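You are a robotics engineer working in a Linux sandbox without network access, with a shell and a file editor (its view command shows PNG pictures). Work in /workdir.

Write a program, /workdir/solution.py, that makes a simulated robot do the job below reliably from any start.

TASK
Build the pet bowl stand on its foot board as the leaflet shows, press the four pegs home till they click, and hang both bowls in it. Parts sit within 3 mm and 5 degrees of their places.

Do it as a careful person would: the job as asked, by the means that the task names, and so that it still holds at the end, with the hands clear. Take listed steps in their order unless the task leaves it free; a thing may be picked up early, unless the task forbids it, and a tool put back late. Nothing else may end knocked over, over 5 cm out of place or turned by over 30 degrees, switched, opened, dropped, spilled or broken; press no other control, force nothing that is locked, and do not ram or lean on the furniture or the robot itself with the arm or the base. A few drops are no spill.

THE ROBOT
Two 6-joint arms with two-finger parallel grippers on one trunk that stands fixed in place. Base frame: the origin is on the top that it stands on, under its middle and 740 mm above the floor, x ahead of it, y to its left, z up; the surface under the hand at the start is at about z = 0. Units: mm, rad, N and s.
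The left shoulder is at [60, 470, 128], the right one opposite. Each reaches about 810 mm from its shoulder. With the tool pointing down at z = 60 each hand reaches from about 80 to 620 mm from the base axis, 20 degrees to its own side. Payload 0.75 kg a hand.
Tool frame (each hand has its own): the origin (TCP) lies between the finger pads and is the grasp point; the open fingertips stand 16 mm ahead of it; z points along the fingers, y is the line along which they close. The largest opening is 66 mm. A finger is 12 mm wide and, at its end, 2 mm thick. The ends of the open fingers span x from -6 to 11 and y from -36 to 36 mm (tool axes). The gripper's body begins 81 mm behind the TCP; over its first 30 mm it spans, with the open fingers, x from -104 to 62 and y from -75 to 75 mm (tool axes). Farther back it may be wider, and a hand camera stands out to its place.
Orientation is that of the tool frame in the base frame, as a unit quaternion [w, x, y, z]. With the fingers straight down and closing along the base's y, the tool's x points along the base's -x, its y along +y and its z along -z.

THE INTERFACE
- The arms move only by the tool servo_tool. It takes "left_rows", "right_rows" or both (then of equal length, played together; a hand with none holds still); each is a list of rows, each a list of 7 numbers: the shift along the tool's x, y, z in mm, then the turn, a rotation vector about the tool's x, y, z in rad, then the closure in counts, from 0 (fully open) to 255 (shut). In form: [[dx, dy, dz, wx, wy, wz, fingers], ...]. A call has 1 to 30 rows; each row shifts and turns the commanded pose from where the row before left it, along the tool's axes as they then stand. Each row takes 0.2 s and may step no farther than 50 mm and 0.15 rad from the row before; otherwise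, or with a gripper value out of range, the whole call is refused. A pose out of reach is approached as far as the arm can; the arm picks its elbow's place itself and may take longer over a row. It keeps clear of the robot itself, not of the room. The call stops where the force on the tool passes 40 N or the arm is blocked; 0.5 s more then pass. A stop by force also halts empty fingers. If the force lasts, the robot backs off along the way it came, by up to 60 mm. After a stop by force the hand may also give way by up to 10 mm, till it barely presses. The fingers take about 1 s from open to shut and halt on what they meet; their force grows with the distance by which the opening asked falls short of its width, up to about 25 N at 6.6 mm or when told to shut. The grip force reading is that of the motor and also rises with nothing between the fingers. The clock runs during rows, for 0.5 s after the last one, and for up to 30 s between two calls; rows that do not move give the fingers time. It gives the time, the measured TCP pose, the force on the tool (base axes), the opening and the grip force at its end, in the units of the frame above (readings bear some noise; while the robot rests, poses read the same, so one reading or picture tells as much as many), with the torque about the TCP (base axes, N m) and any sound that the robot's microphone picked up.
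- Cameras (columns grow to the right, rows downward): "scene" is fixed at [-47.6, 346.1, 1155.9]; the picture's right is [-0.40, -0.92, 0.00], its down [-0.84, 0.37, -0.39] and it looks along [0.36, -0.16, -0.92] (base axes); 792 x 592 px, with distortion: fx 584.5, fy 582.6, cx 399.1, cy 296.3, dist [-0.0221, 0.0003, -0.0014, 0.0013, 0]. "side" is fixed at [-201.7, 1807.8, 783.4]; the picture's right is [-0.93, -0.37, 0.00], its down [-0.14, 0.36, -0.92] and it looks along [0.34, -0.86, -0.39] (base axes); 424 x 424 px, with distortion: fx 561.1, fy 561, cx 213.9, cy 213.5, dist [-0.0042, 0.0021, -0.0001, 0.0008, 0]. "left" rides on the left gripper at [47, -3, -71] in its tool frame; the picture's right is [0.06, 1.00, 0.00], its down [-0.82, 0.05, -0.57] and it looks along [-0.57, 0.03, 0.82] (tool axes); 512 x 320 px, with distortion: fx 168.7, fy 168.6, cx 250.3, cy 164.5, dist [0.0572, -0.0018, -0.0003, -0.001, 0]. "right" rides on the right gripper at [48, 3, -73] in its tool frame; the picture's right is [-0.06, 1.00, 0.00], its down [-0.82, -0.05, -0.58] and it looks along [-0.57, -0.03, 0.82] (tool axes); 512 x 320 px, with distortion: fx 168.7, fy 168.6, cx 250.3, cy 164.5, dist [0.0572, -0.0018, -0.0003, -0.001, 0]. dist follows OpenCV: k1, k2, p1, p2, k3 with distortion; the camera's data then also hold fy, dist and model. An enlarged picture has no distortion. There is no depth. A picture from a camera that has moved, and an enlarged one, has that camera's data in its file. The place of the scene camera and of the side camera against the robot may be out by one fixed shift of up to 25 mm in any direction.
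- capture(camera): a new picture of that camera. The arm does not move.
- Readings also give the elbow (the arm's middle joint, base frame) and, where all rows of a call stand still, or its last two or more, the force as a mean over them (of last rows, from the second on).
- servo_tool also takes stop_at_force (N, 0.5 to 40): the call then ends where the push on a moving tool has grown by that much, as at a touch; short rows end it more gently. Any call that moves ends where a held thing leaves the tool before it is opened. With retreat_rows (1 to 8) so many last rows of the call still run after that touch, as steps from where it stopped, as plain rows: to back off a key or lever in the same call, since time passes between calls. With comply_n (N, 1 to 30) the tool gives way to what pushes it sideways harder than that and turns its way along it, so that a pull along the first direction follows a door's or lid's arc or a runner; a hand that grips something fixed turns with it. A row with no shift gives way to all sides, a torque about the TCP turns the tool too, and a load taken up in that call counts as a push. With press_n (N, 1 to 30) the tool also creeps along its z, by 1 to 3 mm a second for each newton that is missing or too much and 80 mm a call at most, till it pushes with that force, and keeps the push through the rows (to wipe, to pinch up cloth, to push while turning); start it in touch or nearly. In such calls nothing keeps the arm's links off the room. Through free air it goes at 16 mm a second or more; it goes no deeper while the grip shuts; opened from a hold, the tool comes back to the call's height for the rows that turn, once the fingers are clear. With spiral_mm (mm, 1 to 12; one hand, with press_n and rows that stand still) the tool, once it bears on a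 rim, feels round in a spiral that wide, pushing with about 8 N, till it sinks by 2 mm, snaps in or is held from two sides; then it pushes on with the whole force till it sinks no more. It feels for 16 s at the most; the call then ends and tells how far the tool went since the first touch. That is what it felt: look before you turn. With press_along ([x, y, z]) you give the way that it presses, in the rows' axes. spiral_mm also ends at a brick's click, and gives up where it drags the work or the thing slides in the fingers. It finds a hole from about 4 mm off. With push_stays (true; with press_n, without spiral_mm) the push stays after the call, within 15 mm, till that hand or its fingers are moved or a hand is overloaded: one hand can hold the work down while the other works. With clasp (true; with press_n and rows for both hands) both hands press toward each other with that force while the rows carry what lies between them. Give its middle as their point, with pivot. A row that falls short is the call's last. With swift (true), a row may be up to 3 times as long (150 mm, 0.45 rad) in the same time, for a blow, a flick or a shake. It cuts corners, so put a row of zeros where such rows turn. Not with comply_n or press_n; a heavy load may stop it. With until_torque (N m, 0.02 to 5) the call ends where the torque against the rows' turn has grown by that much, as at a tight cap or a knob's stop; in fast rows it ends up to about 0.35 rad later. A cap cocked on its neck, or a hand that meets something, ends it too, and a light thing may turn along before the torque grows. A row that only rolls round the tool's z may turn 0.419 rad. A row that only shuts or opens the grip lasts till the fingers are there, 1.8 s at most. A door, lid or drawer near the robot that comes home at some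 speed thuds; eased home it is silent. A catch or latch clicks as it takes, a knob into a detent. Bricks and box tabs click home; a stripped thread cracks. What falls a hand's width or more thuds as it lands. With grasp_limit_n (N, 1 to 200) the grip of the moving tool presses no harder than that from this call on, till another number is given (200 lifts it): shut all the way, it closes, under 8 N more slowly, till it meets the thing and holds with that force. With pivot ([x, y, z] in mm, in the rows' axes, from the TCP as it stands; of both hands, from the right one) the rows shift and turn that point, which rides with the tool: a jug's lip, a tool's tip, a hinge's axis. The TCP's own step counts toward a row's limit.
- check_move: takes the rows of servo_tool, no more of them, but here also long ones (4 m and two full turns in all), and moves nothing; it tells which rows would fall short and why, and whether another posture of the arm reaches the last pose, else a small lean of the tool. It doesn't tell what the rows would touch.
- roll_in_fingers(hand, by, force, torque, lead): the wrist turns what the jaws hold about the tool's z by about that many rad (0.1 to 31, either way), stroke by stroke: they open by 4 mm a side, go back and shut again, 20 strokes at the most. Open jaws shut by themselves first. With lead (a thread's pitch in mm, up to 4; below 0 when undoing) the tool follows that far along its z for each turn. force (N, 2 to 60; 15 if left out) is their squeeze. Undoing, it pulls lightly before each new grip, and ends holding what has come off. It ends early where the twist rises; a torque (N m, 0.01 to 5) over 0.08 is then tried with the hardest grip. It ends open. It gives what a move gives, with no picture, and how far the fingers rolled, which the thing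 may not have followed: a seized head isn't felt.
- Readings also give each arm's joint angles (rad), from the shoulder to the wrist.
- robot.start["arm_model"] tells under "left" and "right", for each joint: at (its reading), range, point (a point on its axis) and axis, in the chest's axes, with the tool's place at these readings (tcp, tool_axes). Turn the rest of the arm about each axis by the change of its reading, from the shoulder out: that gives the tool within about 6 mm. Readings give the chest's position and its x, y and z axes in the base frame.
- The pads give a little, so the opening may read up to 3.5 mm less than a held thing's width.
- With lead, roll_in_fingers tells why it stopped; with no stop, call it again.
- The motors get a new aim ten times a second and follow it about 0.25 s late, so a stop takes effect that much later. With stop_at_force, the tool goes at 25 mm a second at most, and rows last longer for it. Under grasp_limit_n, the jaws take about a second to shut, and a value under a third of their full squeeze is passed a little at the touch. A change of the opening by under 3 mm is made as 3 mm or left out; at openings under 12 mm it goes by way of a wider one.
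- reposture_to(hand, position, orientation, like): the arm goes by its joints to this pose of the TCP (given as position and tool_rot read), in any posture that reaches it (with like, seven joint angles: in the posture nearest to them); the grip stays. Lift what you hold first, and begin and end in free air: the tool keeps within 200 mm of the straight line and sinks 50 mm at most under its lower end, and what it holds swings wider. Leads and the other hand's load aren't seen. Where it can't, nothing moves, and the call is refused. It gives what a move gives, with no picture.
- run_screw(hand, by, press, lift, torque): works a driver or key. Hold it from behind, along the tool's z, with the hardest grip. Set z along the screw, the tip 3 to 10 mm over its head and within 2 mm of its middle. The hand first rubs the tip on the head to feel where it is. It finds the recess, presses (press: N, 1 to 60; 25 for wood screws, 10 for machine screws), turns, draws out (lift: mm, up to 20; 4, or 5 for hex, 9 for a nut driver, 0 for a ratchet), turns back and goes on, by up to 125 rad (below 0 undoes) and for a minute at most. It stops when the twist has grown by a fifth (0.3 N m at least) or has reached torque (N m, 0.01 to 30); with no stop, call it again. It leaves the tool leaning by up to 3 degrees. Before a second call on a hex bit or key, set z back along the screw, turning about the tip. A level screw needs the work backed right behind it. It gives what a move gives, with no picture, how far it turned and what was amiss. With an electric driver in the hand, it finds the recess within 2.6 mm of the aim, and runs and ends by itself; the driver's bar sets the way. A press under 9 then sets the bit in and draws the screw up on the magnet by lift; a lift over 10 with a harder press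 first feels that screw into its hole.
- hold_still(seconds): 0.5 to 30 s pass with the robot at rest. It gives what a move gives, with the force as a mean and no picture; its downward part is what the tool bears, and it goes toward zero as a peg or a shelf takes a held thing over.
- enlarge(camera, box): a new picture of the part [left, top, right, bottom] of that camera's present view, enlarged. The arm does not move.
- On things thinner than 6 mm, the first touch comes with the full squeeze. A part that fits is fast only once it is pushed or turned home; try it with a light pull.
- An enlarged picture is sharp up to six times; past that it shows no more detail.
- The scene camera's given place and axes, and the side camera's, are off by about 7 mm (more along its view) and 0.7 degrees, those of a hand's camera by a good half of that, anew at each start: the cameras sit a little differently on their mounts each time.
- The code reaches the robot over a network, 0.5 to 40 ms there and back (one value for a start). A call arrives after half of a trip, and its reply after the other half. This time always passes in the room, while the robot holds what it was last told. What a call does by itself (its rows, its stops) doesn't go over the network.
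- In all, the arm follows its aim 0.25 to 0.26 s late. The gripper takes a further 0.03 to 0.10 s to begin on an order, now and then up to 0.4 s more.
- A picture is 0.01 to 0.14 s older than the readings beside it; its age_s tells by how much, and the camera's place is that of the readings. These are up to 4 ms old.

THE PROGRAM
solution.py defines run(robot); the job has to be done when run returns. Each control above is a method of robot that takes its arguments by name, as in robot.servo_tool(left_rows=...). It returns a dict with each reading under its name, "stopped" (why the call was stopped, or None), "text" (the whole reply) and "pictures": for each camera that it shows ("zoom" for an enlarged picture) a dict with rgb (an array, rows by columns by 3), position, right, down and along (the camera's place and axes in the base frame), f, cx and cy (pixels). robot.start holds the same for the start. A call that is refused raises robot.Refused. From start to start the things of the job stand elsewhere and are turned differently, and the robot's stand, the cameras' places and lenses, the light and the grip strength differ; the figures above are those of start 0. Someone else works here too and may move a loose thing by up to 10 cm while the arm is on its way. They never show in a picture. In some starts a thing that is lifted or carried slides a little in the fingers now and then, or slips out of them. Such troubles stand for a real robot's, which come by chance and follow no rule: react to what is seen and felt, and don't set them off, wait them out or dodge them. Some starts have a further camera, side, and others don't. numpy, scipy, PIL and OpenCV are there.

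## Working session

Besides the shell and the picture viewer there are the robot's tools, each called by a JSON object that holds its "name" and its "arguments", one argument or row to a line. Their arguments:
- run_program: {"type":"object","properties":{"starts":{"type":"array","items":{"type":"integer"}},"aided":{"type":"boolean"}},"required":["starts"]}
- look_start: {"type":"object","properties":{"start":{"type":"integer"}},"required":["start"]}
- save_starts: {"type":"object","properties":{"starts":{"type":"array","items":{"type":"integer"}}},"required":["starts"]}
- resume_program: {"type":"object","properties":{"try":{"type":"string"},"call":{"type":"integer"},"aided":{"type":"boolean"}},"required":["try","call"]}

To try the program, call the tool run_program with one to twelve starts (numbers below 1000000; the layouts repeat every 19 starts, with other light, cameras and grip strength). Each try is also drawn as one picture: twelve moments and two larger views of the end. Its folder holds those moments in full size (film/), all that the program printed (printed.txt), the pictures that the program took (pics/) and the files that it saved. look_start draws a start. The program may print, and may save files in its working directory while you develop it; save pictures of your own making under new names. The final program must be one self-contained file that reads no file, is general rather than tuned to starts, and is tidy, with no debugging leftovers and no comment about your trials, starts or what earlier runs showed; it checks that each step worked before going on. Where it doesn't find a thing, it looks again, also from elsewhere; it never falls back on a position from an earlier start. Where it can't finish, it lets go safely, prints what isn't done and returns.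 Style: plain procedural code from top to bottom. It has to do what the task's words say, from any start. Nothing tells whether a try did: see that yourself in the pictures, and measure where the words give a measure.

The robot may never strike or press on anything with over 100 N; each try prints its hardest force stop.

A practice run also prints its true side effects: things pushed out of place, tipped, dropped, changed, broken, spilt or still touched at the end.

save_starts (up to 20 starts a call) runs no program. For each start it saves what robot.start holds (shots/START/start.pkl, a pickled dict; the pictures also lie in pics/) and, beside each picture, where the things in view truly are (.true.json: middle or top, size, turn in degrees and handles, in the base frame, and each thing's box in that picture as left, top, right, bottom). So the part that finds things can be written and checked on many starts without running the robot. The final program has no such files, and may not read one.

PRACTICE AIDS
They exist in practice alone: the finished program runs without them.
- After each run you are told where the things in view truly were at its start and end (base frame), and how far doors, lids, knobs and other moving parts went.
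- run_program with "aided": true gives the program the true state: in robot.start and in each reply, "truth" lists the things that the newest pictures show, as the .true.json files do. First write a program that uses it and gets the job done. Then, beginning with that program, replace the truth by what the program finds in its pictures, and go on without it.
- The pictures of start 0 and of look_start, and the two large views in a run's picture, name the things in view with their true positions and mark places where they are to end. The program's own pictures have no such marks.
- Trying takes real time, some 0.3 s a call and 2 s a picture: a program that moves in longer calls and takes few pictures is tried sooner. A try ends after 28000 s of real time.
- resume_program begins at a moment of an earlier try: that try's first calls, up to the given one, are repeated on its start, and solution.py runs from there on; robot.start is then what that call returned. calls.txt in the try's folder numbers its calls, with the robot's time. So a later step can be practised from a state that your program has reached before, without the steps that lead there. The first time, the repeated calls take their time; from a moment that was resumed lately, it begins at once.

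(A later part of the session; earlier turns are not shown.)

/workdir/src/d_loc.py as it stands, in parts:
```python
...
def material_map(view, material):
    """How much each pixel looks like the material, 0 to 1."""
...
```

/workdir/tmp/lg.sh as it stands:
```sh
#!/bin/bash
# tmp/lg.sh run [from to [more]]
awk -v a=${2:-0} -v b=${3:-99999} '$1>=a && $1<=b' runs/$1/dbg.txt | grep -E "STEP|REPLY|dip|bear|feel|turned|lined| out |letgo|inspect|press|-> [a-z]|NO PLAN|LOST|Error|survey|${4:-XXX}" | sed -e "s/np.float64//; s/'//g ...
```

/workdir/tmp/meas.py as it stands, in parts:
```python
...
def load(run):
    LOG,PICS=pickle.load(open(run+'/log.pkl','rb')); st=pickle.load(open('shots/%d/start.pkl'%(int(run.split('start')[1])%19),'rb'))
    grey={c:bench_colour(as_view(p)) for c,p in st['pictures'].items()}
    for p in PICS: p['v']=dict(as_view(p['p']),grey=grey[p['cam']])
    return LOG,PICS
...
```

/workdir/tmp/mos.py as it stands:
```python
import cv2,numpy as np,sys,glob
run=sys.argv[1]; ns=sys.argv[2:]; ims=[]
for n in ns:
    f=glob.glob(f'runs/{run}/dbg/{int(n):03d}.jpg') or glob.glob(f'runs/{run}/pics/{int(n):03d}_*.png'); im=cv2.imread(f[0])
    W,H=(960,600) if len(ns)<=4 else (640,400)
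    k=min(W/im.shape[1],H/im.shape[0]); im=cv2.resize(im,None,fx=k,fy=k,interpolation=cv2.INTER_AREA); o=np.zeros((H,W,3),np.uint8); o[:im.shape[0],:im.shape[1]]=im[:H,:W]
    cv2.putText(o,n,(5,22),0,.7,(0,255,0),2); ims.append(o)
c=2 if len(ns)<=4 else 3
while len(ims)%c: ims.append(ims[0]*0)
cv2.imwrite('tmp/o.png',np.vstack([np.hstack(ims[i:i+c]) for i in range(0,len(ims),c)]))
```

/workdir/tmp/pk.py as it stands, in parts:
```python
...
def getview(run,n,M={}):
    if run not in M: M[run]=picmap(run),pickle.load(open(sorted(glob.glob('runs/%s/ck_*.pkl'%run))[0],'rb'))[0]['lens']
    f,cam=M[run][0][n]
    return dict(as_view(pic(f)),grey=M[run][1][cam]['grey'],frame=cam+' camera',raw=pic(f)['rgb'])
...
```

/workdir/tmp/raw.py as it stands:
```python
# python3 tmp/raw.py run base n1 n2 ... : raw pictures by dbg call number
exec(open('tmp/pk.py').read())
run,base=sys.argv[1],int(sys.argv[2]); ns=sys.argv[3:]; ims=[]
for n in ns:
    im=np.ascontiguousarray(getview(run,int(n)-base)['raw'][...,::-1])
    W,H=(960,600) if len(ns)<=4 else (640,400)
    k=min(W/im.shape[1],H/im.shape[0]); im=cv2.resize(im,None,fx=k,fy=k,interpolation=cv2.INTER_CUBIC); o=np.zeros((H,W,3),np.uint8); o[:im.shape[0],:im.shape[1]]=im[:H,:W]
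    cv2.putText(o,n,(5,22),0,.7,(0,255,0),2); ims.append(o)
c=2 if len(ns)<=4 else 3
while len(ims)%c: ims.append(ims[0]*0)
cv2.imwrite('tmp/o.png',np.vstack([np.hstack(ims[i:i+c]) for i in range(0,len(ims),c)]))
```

```bash
cd /workdir; tmp/lg.sh 029_start9 880 900 "obs.*bowl|slide|grip|watch" | cut -c1-130 | tail -32; python3 tmp/raw.py 029_start9 864 892 893 894 896
```

```text
880 944 obs scene bowl 2 True 0.69 [-1.4 0.2 0.6 0.1 0.1 -0. ] prior [0.6 0.3 0.5 0.3 0.3 1.3]
881 944 obs right bowl 2 True 0.79 [-0.2 -0. 0.6 0.4 0.1 0. ] prior [0.3 0.3 0.4 0.3 0.2 1.3]
882 946 slide left . 0.1 -> None 
883 946 obs right bowl 2 True 0.94 [-0.8 0.9 -0.2 0.5 -0.1 0.1] prior [0.4 0.4 0.4 0.2 0.2 1.3]
884 946 obs left bowl 2 True 0.75 [0.1 0.2 0.1 0.1 0. 0. ] prior [0.2 0.1 0.1 0.2 0.2 1.3]
885 946 obs scene bowl 2 True 0.90 [-0.3 -0.2 -0.2 0.2 -0.1 0. ] prior [0.2 0.2 0.2 0.2 0.2 1.3]
886 946 obs right bowl 2 True 0.93 [-0.3 0.4 -0.2 0.3 -0. 0. ] prior [0.1 0.1 0.1 0.1 0.1 1.3]
887 946 obs left bowl 2 True 0.70 [0.2 0.1 0.1 0.1 0. 0. ] prior [0.1 0.1 0.1 0.1 0.1 1.3]
887 946 lined -0.0 tilt 29 [[-0.6 -0.2 32.0] [-0.7 -0.4 32.3] [-0.6 -0.5 32.2] [-0.4 -0.4 32.0]] [0.1 0.1 0.1]
888 948 dip 4.6 [[-0.6 -0.0 26.9] [-1.0 -0.4 27.3] [-0.6 -0.7 25.8] [-0.2 -0.4 25.5]] [ 0.9 -0.5 0.3] F [-0.8, 0.2, 2.0]
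888 948 letgo [[-0.6 -0.0 26.9] [-1.0 -0.4 27.3] [-0.6 -0.7 25.8] [-0.2 -0.4 25.5]] [ 0.9 -0.5 0.3] F [-0.8, 0.2, 2.0]
890 950 grip left 24.5 -> 24.3 
891 952 slide left . 0.3 -> None 
892 952 obs right bowl 2 False 0.00 [-0.7 1.2 -5.6 0.3 -1. -2.6] prior [2.1 2.1 4. 3. 3.6 1.8]
893 952 obs left bowl 2 False 0.00 [ 4.6 -3.1 -5.8 1. 0.5 7.6] prior [2.1 2.1 4. 3. 3.6 1.8]
894 952 obs scene bowl 2 False 0.00 [ 1.4 -1.7 -9. 1.6 -3.7 -3.6] prior [2.1 2.1 4. 3. 3.6 1.8]
895 955 watch left bowl 2 15 . -> True 
896 955 obs left bowl 2 False 0.00 [ 3.7 -4. -6. 0.8 -0. 6.3] prior [2. 2.1 4. 3. 3.6 1.8]
897 955 obs left bowl 2 True 0.99 [ 2. -2.2 -1.8 0.1 -0.1 0. ] prior [2. 2.1 4. 3. 3.6 1.8]
897 955 inspect True [[2.2 -2.2 0.2] [2.1 -2.3 0.2] [2.2 -2.4 -0.0] [2.3 -2.3 -0.1]] [ 0.1 -0.1 0.1] sd [0.4 0.6 0.3 0.3 0.3 1.8]
897 955 STEP pick left bowl 1 38 [(left, 0)] -0.1 cpu 0
900 964 obs left bowl 1 True 0.99 [-0.8 -0.5 -1. -0. 0.2 -0. ] prior [0.8 0.8 0.8 0.2 0.2 1. ]
```

View /workdir/tmp/o.png

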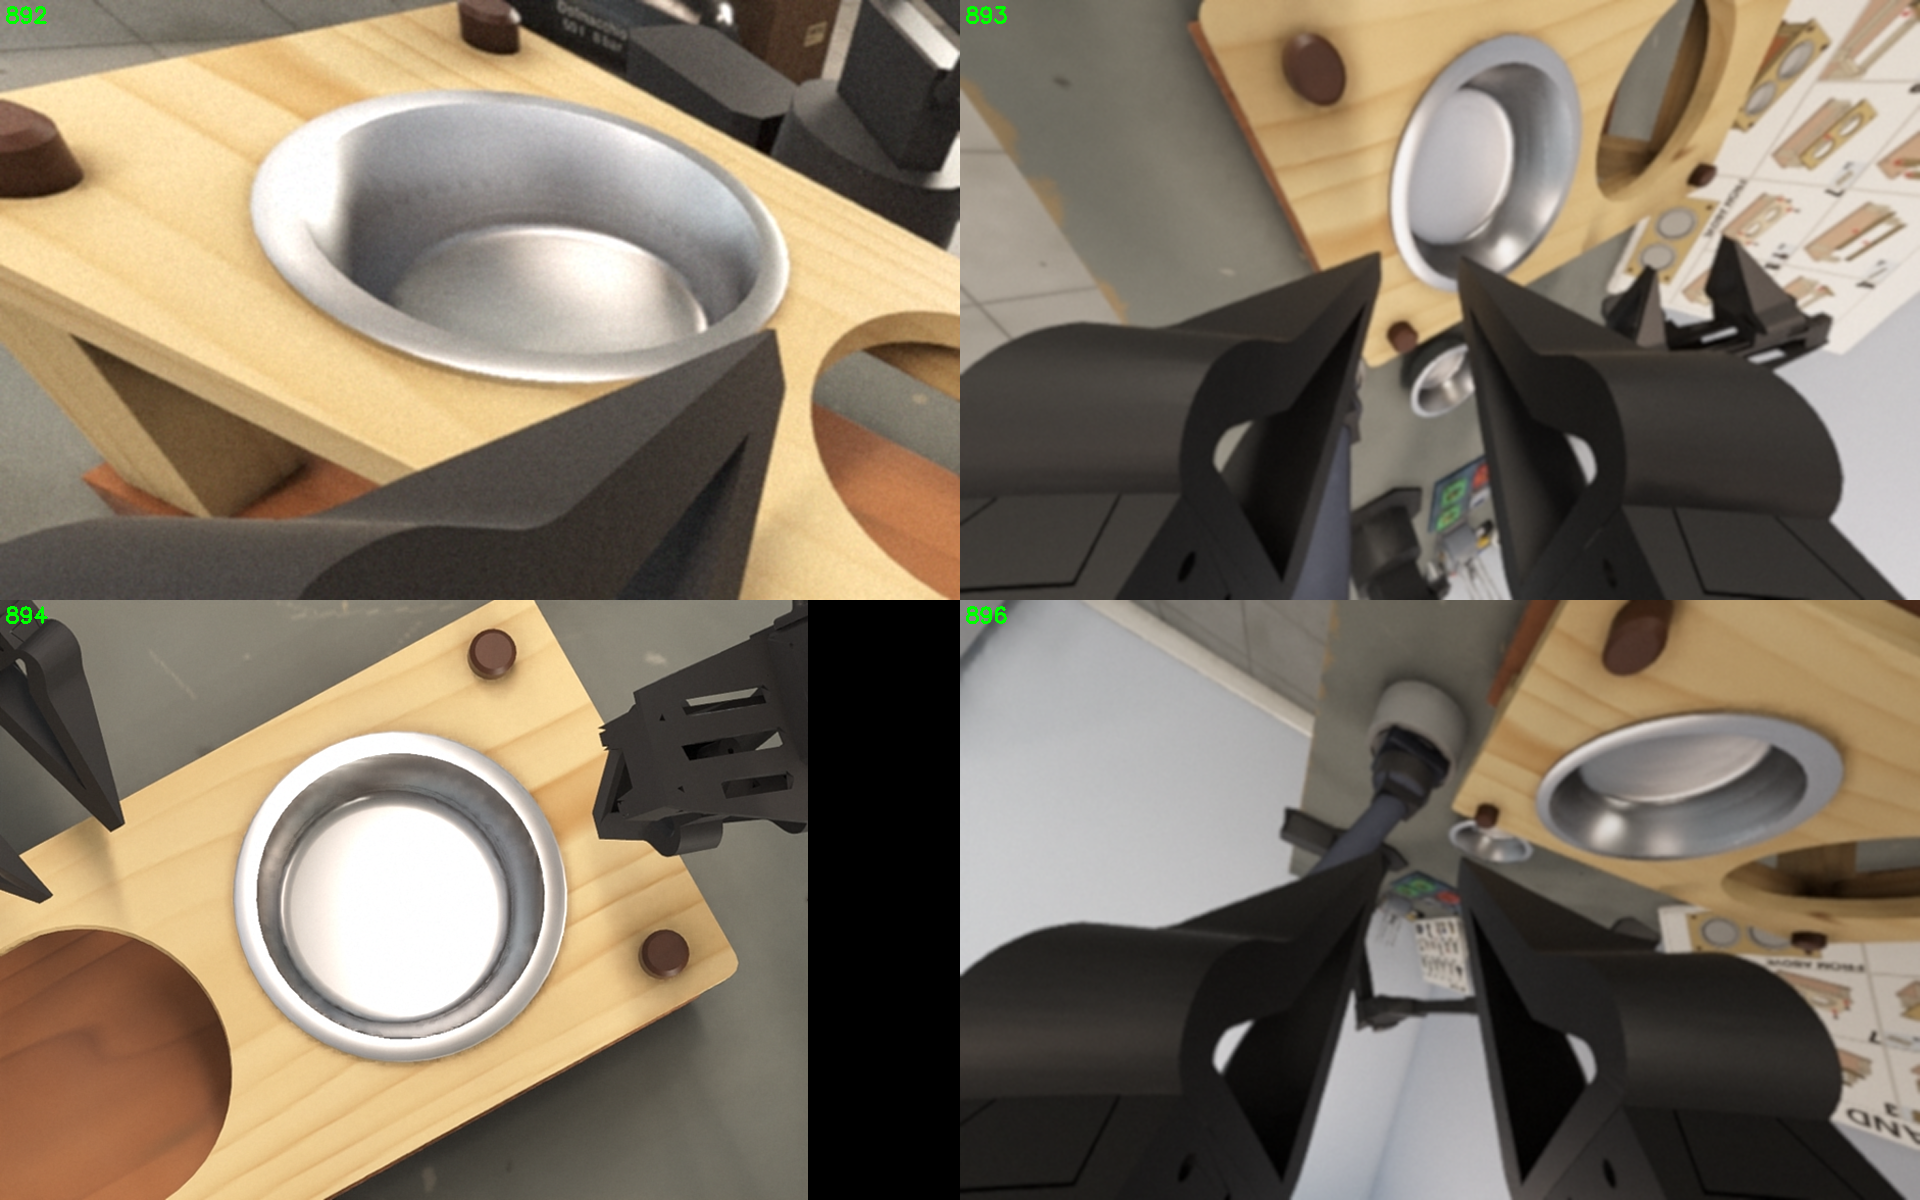

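```bash
cd /workdir; cat > tmp/t1.py <<'EOF'
exec(open('tmp/pk.py').read())
ims=[]
for n in (892,893,894,896):
    v=getview('029_start9',n-864); m=material_map(v,'steel'); c=v['chroma']
    print(n,v['grey'])
    a=cv2.resize((m*255).astype(np.uint8),(400,250)); b=cv2.resize(((c[...,1]+.15)*600).clip(0,255).astype(np.uint8),(400,250)); ims.append(np.vstack([a,b]))
cv2.imwrite('tmp/o.png',np.hstack(ims))
EOF
python3 tmp/t1.py
```

```text
892 [0.03 0.09]
893 [0.04 0.1 ]
894 [0.03 0.09]
896 [0.04 0.1 ]
```

View /workdir/tmp/o.png

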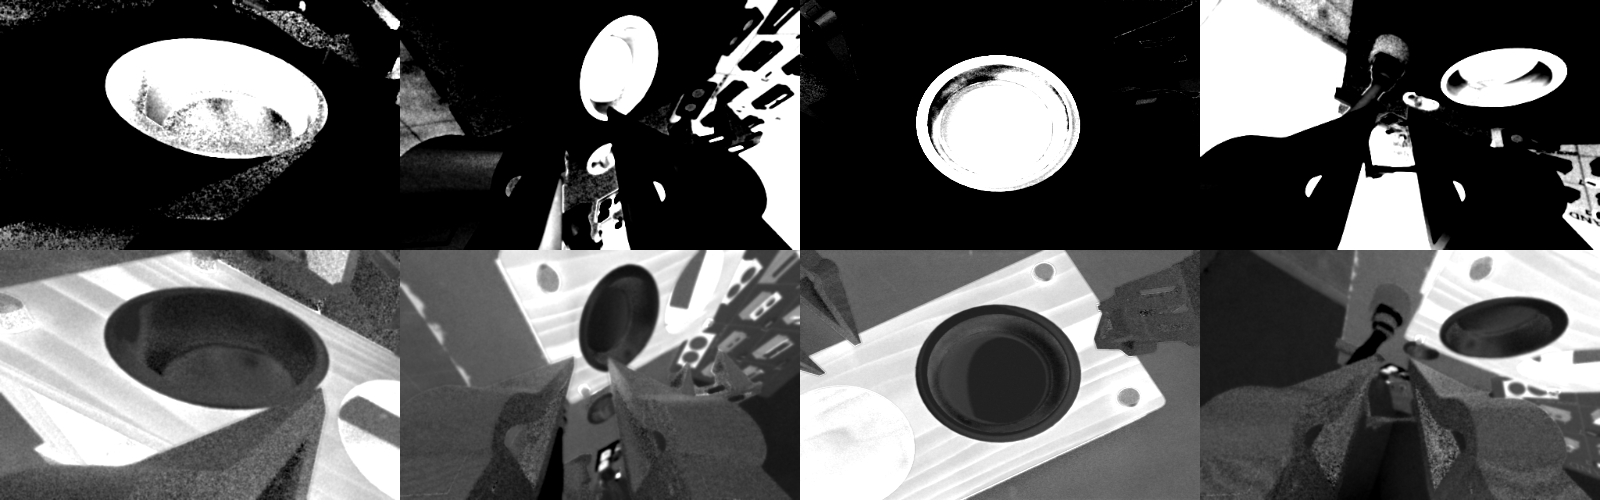

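```bash
cd /workdir; tmp/lg.sh 024_start7 1380 1392 "obs.*cross|watch" | cut -c1-130 | tail -14; python3 tmp/mos.py 024_start7 1390 1391;  sed -n 1,40p src/f_find.py; sed -n 51,133p src/f_find.py; grep -n "BENCH" src/b_solid.py src/a_kin.py
```

```text
1380 1358 obs left cross rail True 0.99 [-0.3 0.1 0.2 -1.1 0.2 0.2] prior [0.2 0.4 0.4 1.1 0.3 0.2]
1382 1360 dip 4.0 [[0.4 -0.6 3.6] [-4.0 -1.0 3.2]] [-2. 0. -0.2] F [-0.8, 1.9, 1.5]
1383 1362 bear 5 None short [ 0.9 -0.9 5. ] tilt 0 F [1.5, -3.4, 3.4]
1384 1363 bear 10 None short [ 0.5 -3.5 7.5] tilt 0 F [-1.2, -0.6, 2.4]
1386 1367 pressed (left, False)
1387 1367 obs left cross rail True 0.96 [-2.7 -0.1 -5.4 -0.2 3.5 0.3] prior [1.1 1.2 2.7 1.5 2.4 0.9]
1389 1371 watch left cross rail 9 . -> True 
1390 1371 obs left cross rail True 0.95 [ 0.3 0.1 -0.9 -0.2 1.4 -0.2] prior [0.4 0.6 0.8 1.3 1.2 0.4]
1391 1371 obs left cross rail False 0.48 [ 0.1 -0.8 -0.3 0.3 0.3 0.1] prior [0.3 0.4 0.3 1.2 0.4 0.3]
1391 1371 inspect True [[0.0 -0.0 0.6] [-5.7 0.2 -9.2]] [-0.2 4.5 0.1] sd [0.3 0.4 0.3 1.2 0.4 0.3]
1391 1371 STEP pick left top 55.5 [(left, 0)] 0.0 cpu 0


# ---------------------------------------------------------------- finding the parts from above

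BENCH = (30, 760, -560, 790)


def on_plane(view, uv, z):
    """Where the rays of pixels of an undistorted picture meet a level plane."""
    ray = np.c_[(np.reshape(uv, (-1, 2)) - view['c']) / view['f'], np.ones(np.size(uv) // 2)] @ view['T'][:3, :3].T
    return view['T'][:3, 3] + ray * ((z - view['T'][2, 3]) / ray[:, 2:])


def stitch(tiles):
    """One picture from enlarged ones of the same camera."""
    f = tiles[0]['f']
    corners = np.array([(np.array([[0, 0], t['rgb'].shape[1::-1]]) - t['c']) * f / t['f'] for t in tiles])
    lo, hi = corners[:, 0].min(0), corners[:, 1].max(0)
    size = tuple(int(n) for n in hi - lo)
    rgb, weight = np.zeros(size[::-1] + (3,), np.float32), np.full(size[::-1], 1e-6, np.float32)
    for t in tiles:
        k = f / t['f']
        M = np.c_[np.diag(k), -t['c'] * k - lo]
        w = cv2.distanceTransform(np.pad(np.ones(np.subtract(t['rgb'].shape[:2], 4), np.uint8), 2), cv2.DIST_L1, 3)
        w = cv2.warpAffine(np.minimum(w, 25), M, size)
        rgb += cv2.warpAffine(t['rgb'], M, size) * w[..., None]
        weight += w
    return dict(tiles[0], c=-lo, rgb=rgb / weight[..., None])


def hull_pixels(view, shape, T, grow=0.0):
    half = np.array(shape['half']) + grow
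    if shape['material'] == 'steel':
        a = np.linspace(0, 2 * np.pi, 24)
        pts = np.r_[np.c_[np.cos(a), np.sin(a), a * 0 + 1] * half, np.c_[np.cos(a), np.sin(a), a * 0 - 1.4] * half * 0.7]
    else:
        pts = (np.array(list(np.ndindex(2, 2, 2))) * 2 - 1) * half
    return cv2.convexHull(project(view, apply(T, pts)).clip(-1e4, 1e4).round().astype(np.int32))


def guesses(view, kind, contour, level):
    """Poses of a part lying on the bench whose outline fits a blob's, with their scores."""
    shape, field = SHAPES[kind], outline_field(view, SHAPES[kind]['material'])
    rim = on_plane(view, contour, 10 + level)
    step = np.roll(rim, -7, 0) - np.roll(rim, 7, 0)
    yaws = np.radians(np.arange(180))
    votes = np.exp(-(wrap(2 * (np.arctan2(step[:, 1], step[:, 0])[:, None] - yaws)) / 0.12) ** 2).sum(0)
    peaks = (votes >= np.roll(votes, 1)) & (votes > np.roll(votes, -1)) & (votes > 0.35 * votes.max())
    yaws = yaws[peaks][np.argsort(-votes[peaks])[:3]]
    yaws = {'leg': np.r_[yaws, yaws + np.pi], 'peg': np.arange(24) * np.pi / 12, 'bowl': [0.0]}.get(kind, yaws)
    box = cv2.boundingRect(contour)
    pitch = max(2, int(np.sqrt(box[2] * box[3] / 2500)))
    spots = np.stack(np.meshgrid(np.arange(box[0], box[0] + box[2], pitch), np.arange(box[1], box[1] + box[3], pitch)), -1).reshape(-1, 2)
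    hull, middle, found = cv2.convexHull(contour), contour[:, 0].mean(0), []
    spots = spots[[cv2.pointPolygonTest(hull, (int(u), int(v)), True) > -pitch for u, v in spots]]
    for rest in shape['rests']:
        for yaw in yaws:
            T = pose(on_plane(view, middle, rest[2, 3] + level)[0], rot(EZ * yaw) @ rest[:3, :3])
            _, uv, bins, weight = outline_points(view, shape, T)
            if len(uv) < 8:
                continue
            at = (spots[:, None] + uv - middle + 0.5).astype(int).clip(0, np.array(field.shape[:0:-1]) - 1)
            score = 1 / (1 + (field[bins, at[..., 1], at[..., 0]] / (3.0 + 1.5 * pitch)) ** 2) @ weight
            T[:3, 3] = on_plane(view, spots[score.argmax()], T[2, 3])[0]
            found.append((score.max(), kind, rest, T))
    return found


def find_parts(view, kinds, area, level=0.0, loose=0.0):
    """Every part of these kinds (of one material) that a picture from above shows lying at a level, best first."""
    material, found = SHAPES[kinds[0]]['material'], []
    mm = view['T'][2, 3] / view['f'][0]
    least = (1200 if material == 'steel' else 0.8 * min(np.prod(sorted(SHAPES[k]['half'])[::2]) for k in kinds)) / mm ** 2
    mask = cv2.morphologyEx((material_map(view, material) > 0.5).astype(np.uint8) * area, cv2.MORPH_OPEN, np.ones((3, 3), np.uint8))
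    for _ in range(40):
        contour = max(cv2.findContours(mask, cv2.RETR_EXTERNAL, cv2.CHAIN_APPROX_NONE)[0], key=cv2.contourArea, default=None)
        if contour is None or cv2.contourArea(contour) < least:
            break
        extent = max(cv2.minAreaRect(contour)[1]) * mm
        tried = [g for k in kinds if 0.7 < extent / max(SHAPES[k]['half']) < 9 for g in guesses(view, k, contour, level)]
        best = None
        for _, kind, rest, T in sorted((g for g in tried if g[0] > 0.35), key=lambda g: -g[0])[:3]:
            shape = SHAPES[kind]
            cov = spread(T, (3, 3, 1), (0.3, 0.3, 6 if kind == 'peg' else 2)) + loose * spread(T, 25, 1, view['T'])
            U, _, share = refine([view], shape, search(view, shape, T, cov, count=200)[0], T, cov)
            score = outline_match(view, shape, U) + share
            if score > 1.2 and (best is None or score > best['score']):
                best = dict(kind=kind, T=U, seen=inv(view['T']) @ U, rest=pose(EZ * level) @ rest, score=score)
            if score > 1.7:
                break
        before = mask.sum()
        if best is not None:
            cv2.fillConvexPoly(mask, hull_pixels(view, SHAPES[best['kind']], best['T'], 2), 0)
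        if before - mask.sum() > 0.5 * least:
            found.append(best)
        else:
            cv2.drawContours(mask, [contour], -1, 0, -1)
    return sorted(found, key=lambda p: -p['score'])


def find_leaflet(view, area):
    """The leaflet as an obstacle: it rises from the longest straight front edge of white paper on the bench."""
    xs, ys = np.arange(380, 740, 2.0), np.arange(-450, 750, 4.0)
    uv = project(view, np.stack(np.broadcast_arrays(xs[None], ys[:, None], 0.0), -1))
    rgb, free = sample(view['rgb'], uv), (sample(area, uv) > 0) & in_picture(view, uv)
    light, tint = rgb.min(2), np.abs(chroma(rgb) - view['grey']).max(2)
    step = np.minimum(light[:, 6:-1], light[:, 7:]) / (np.maximum(light[:, :-7], light[:, 2:-5]) + 5)
    edge = (step > 1.3) & (tint[:, 6:-1] < 0.15) & free[:, 6:-1] & free[:, 2:-5] & (light[:, 6:-1] > 1.15 * np.median(light[free]))
    row, column = np.nonzero(edge & ~np.roll(edge, 1, 1))
    pts, best = np.c_[xs[column] + 11, ys[row]], None
    for slope, x in itertools.product(np.arange(-0.3, 0.3, 0.01), np.arange(380, 760, 3)):
        on = pts[np.abs(pts[:, 0] - x - slope * pts[:, 1]) < 3.5]
        if len(on) > 50:
            counts = np.searchsorted(on[:, 1], on[:, 1] + 440) - np.arange(len(on))
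            on = on[counts.argmax():][:counts.max()]
            score = min(len(on), 90) - 0.15 * on[:, 0].mean()
            if len(on) > 50 and (best is None or score > best[0]):
                best = score, on
    if best is None:
        return []
    slope, x = np.polyfit(best[1][:, 1], best[1][:, 0], 1)
    y = (best[1][0, 1] + best[1][-1, 1]) / 2
    return [(solid((-4, 180, -213, 213, 0), (135, 180, -213, 213, 262), 2000), pose((x + slope * y, y, 0), rot(-EZ * np.arctan(slope))))]
src/b_solid.py:62:BENCH_TOP, NEXT_BENCH = box(-900, 1500, -1500, 1500, -100, 0, 2000), box(60, 1500, -1500, -660, 0, 260, 2000)
```

View /workdir/tmp/o.png

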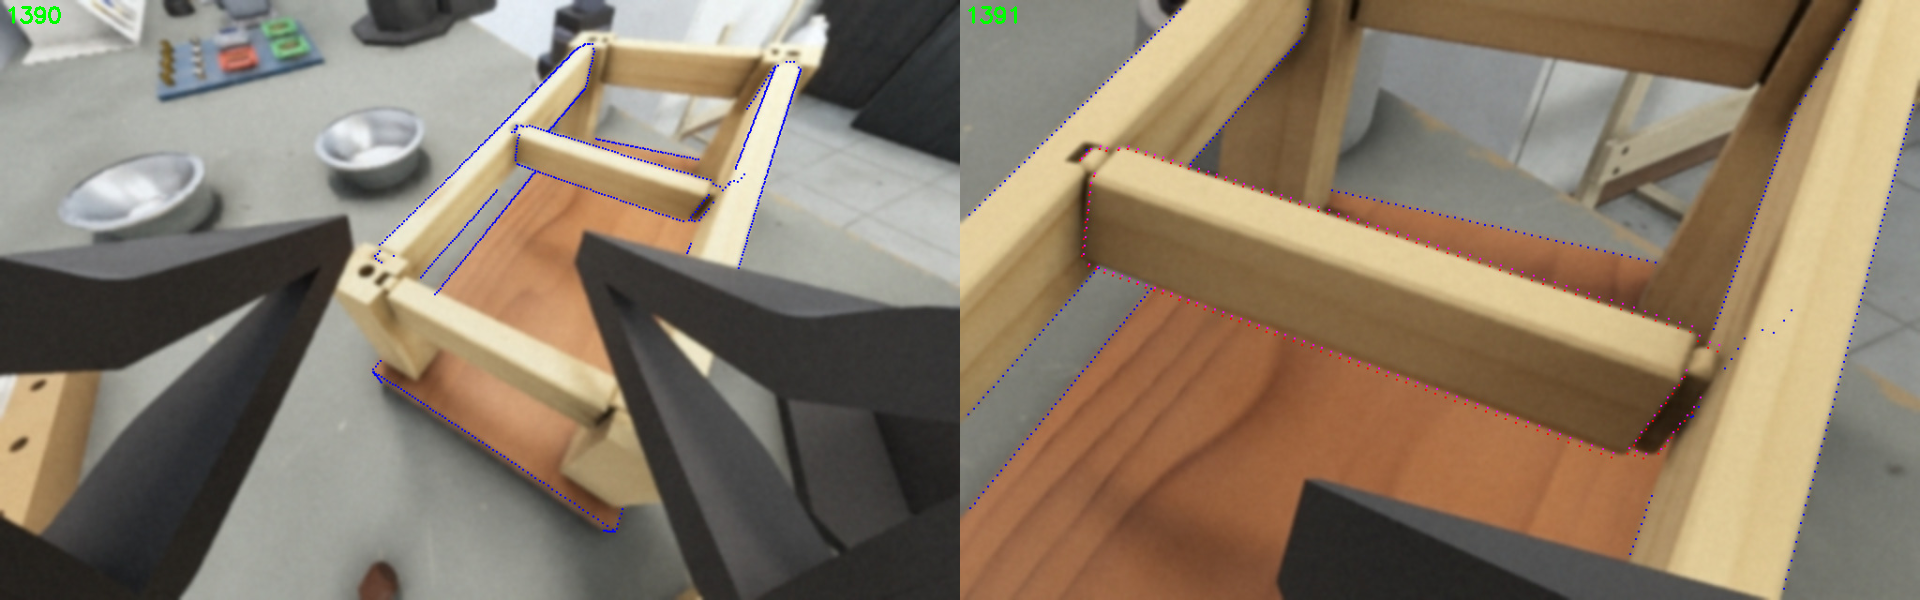

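```bash
cd /workdir; grep -E "STEP.*long|STEP place.* [56] |settle_twin.*long|STEP pass|STEP put" runs/024_start7/dbg.txt | awk '$1<560' | cut -c1-110 | tail -14; grep "part long" runs/024_start7/dbg.txt; python3 - <<'EOF'
import pickle,glob
for f in sorted(glob.glob('runs/024_start7/ck_*.pkl'),key=lambda f:int(f.split('_')[-1][:-4])):
    s,t,a,n=pickle.load(open(f,'rb'))
    if n<560: print(n,[round(float(t[k]['lead']),1) for k in t if 'long' in k or 'leg' in k], end=' | ')
EOF
```

```text
 12    14 settle_twin . long rail 1 -> True 
 14    14 settle_twin . long rail 2 -> True 
 61    84 STEP pass right [('right', 68), ('left', 34)] 1.0 cpu 0
145   186 STEP pass right [('right', 68), ('left', 34)] 1.0 cpu 0
206   251 STEP pass right [('right', 68), ('left', 41)] 1.1 cpu 0
262   311 STEP pass right [('right', 68), ('left', 36)] 1.5 cpu 0
310   361 STEP pick left long rail 1 42 [('left', 0)] 0.0 cpu 1
313   372 settle_twin . long rail 1 -> False 
321   380 STEP place left 5 40.9 [('left', 152)] 0.0 cpu 0
367   416 STEP pick right long rail 2 42 [('right', 136), ('left', 0)] 2.3 cpu 0
370   424 settle_twin . long rail 2 -> False 
382   435 STEP pass right [('right', 152), ('left', 40)] 1.6 cpu 1
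386   446 settle_twin . long rail 2 -> False 
397   460 STEP place left 6 40.9 [('left', 152)] 0.3 cpu 0
1434  1421   part long rail 1 [192.4 171.  100.7] [-0. -0.  1.] board 
1434  1421   part long rail 2 [122.  288.6  99.9] [0. 0. 1.] board 
52 [0.7, 5.6, 0.3, 3.7, 4.6, 9.9] | 61 [0.7, 5.6, 0.3, 3.7, 4.6, 9.9] | 75 [0.7, 5.6, 0.3, 3.7, 4.6, 17.9] | 134 [0.7, 5.6, 0.3, 3.7, 4.6, 17.9] | 145 [0.7, 5.6, 0.3, 3.7, 4.6, 17.9] | 159 [0.7, 15.3, 0.3, 3.7, 4.6, 17.9] | 195 [0.7, 15.3, 0.3, 3.7, 4.6, 17.9] | 206 [0.7, 15.3, 0.3, 3.7, 4.6, 17.9] | 220 [0.7, 15.3, 0.3, 3.7, 14.1, 17.9] | 251 [0.7, 15.3, 0.3, 3.7, 14.1, 17.9] | 262 [0.7, 15.3, 0.3, 3.7, 14.1, 17.9] | 275 [0.7, 15.3, 0.3, 10.1, 14.1, 17.9] | 310 [0.7, 15.3, 0.3, 10.1, 14.1, 17.9] | 321 [1.0, 15.3, 0.3, 10.1, 14.1, 17.9] | 367 [1.0, 15.3, 0.3, 10.1, 14.1, 17.9] | 382 [1.0, 15.3, 0.3, 10.1, 14.1, 17.9] | 397 [1.0, 15.3, 0.6, 10.1, 14.1, 17.9] | 443 [1.0, 15.3, 0.6, 10.1, 14.1, 17.9] | 454 [1.0, 15.3, 0.6, 10.1, 14.1, 17.9] | 496 [1.0, 15.3, 0.6, 10.1, 14.1, 17.9] | 507 [1.0, 15.3, 0.6, 10.1, 14.1, 17.9] | 520 [1.0, 15.3, 0.6, 10.1, 14.1, 17.9] | 555 [1.0, 15.3, 0.6, 10.1, 14.1, 17.9] | 
```

```bash
cd /workdir; python3 tmp/mos.py 024_start7 12 14 313 370 386 397
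```

```text
(no output)
```

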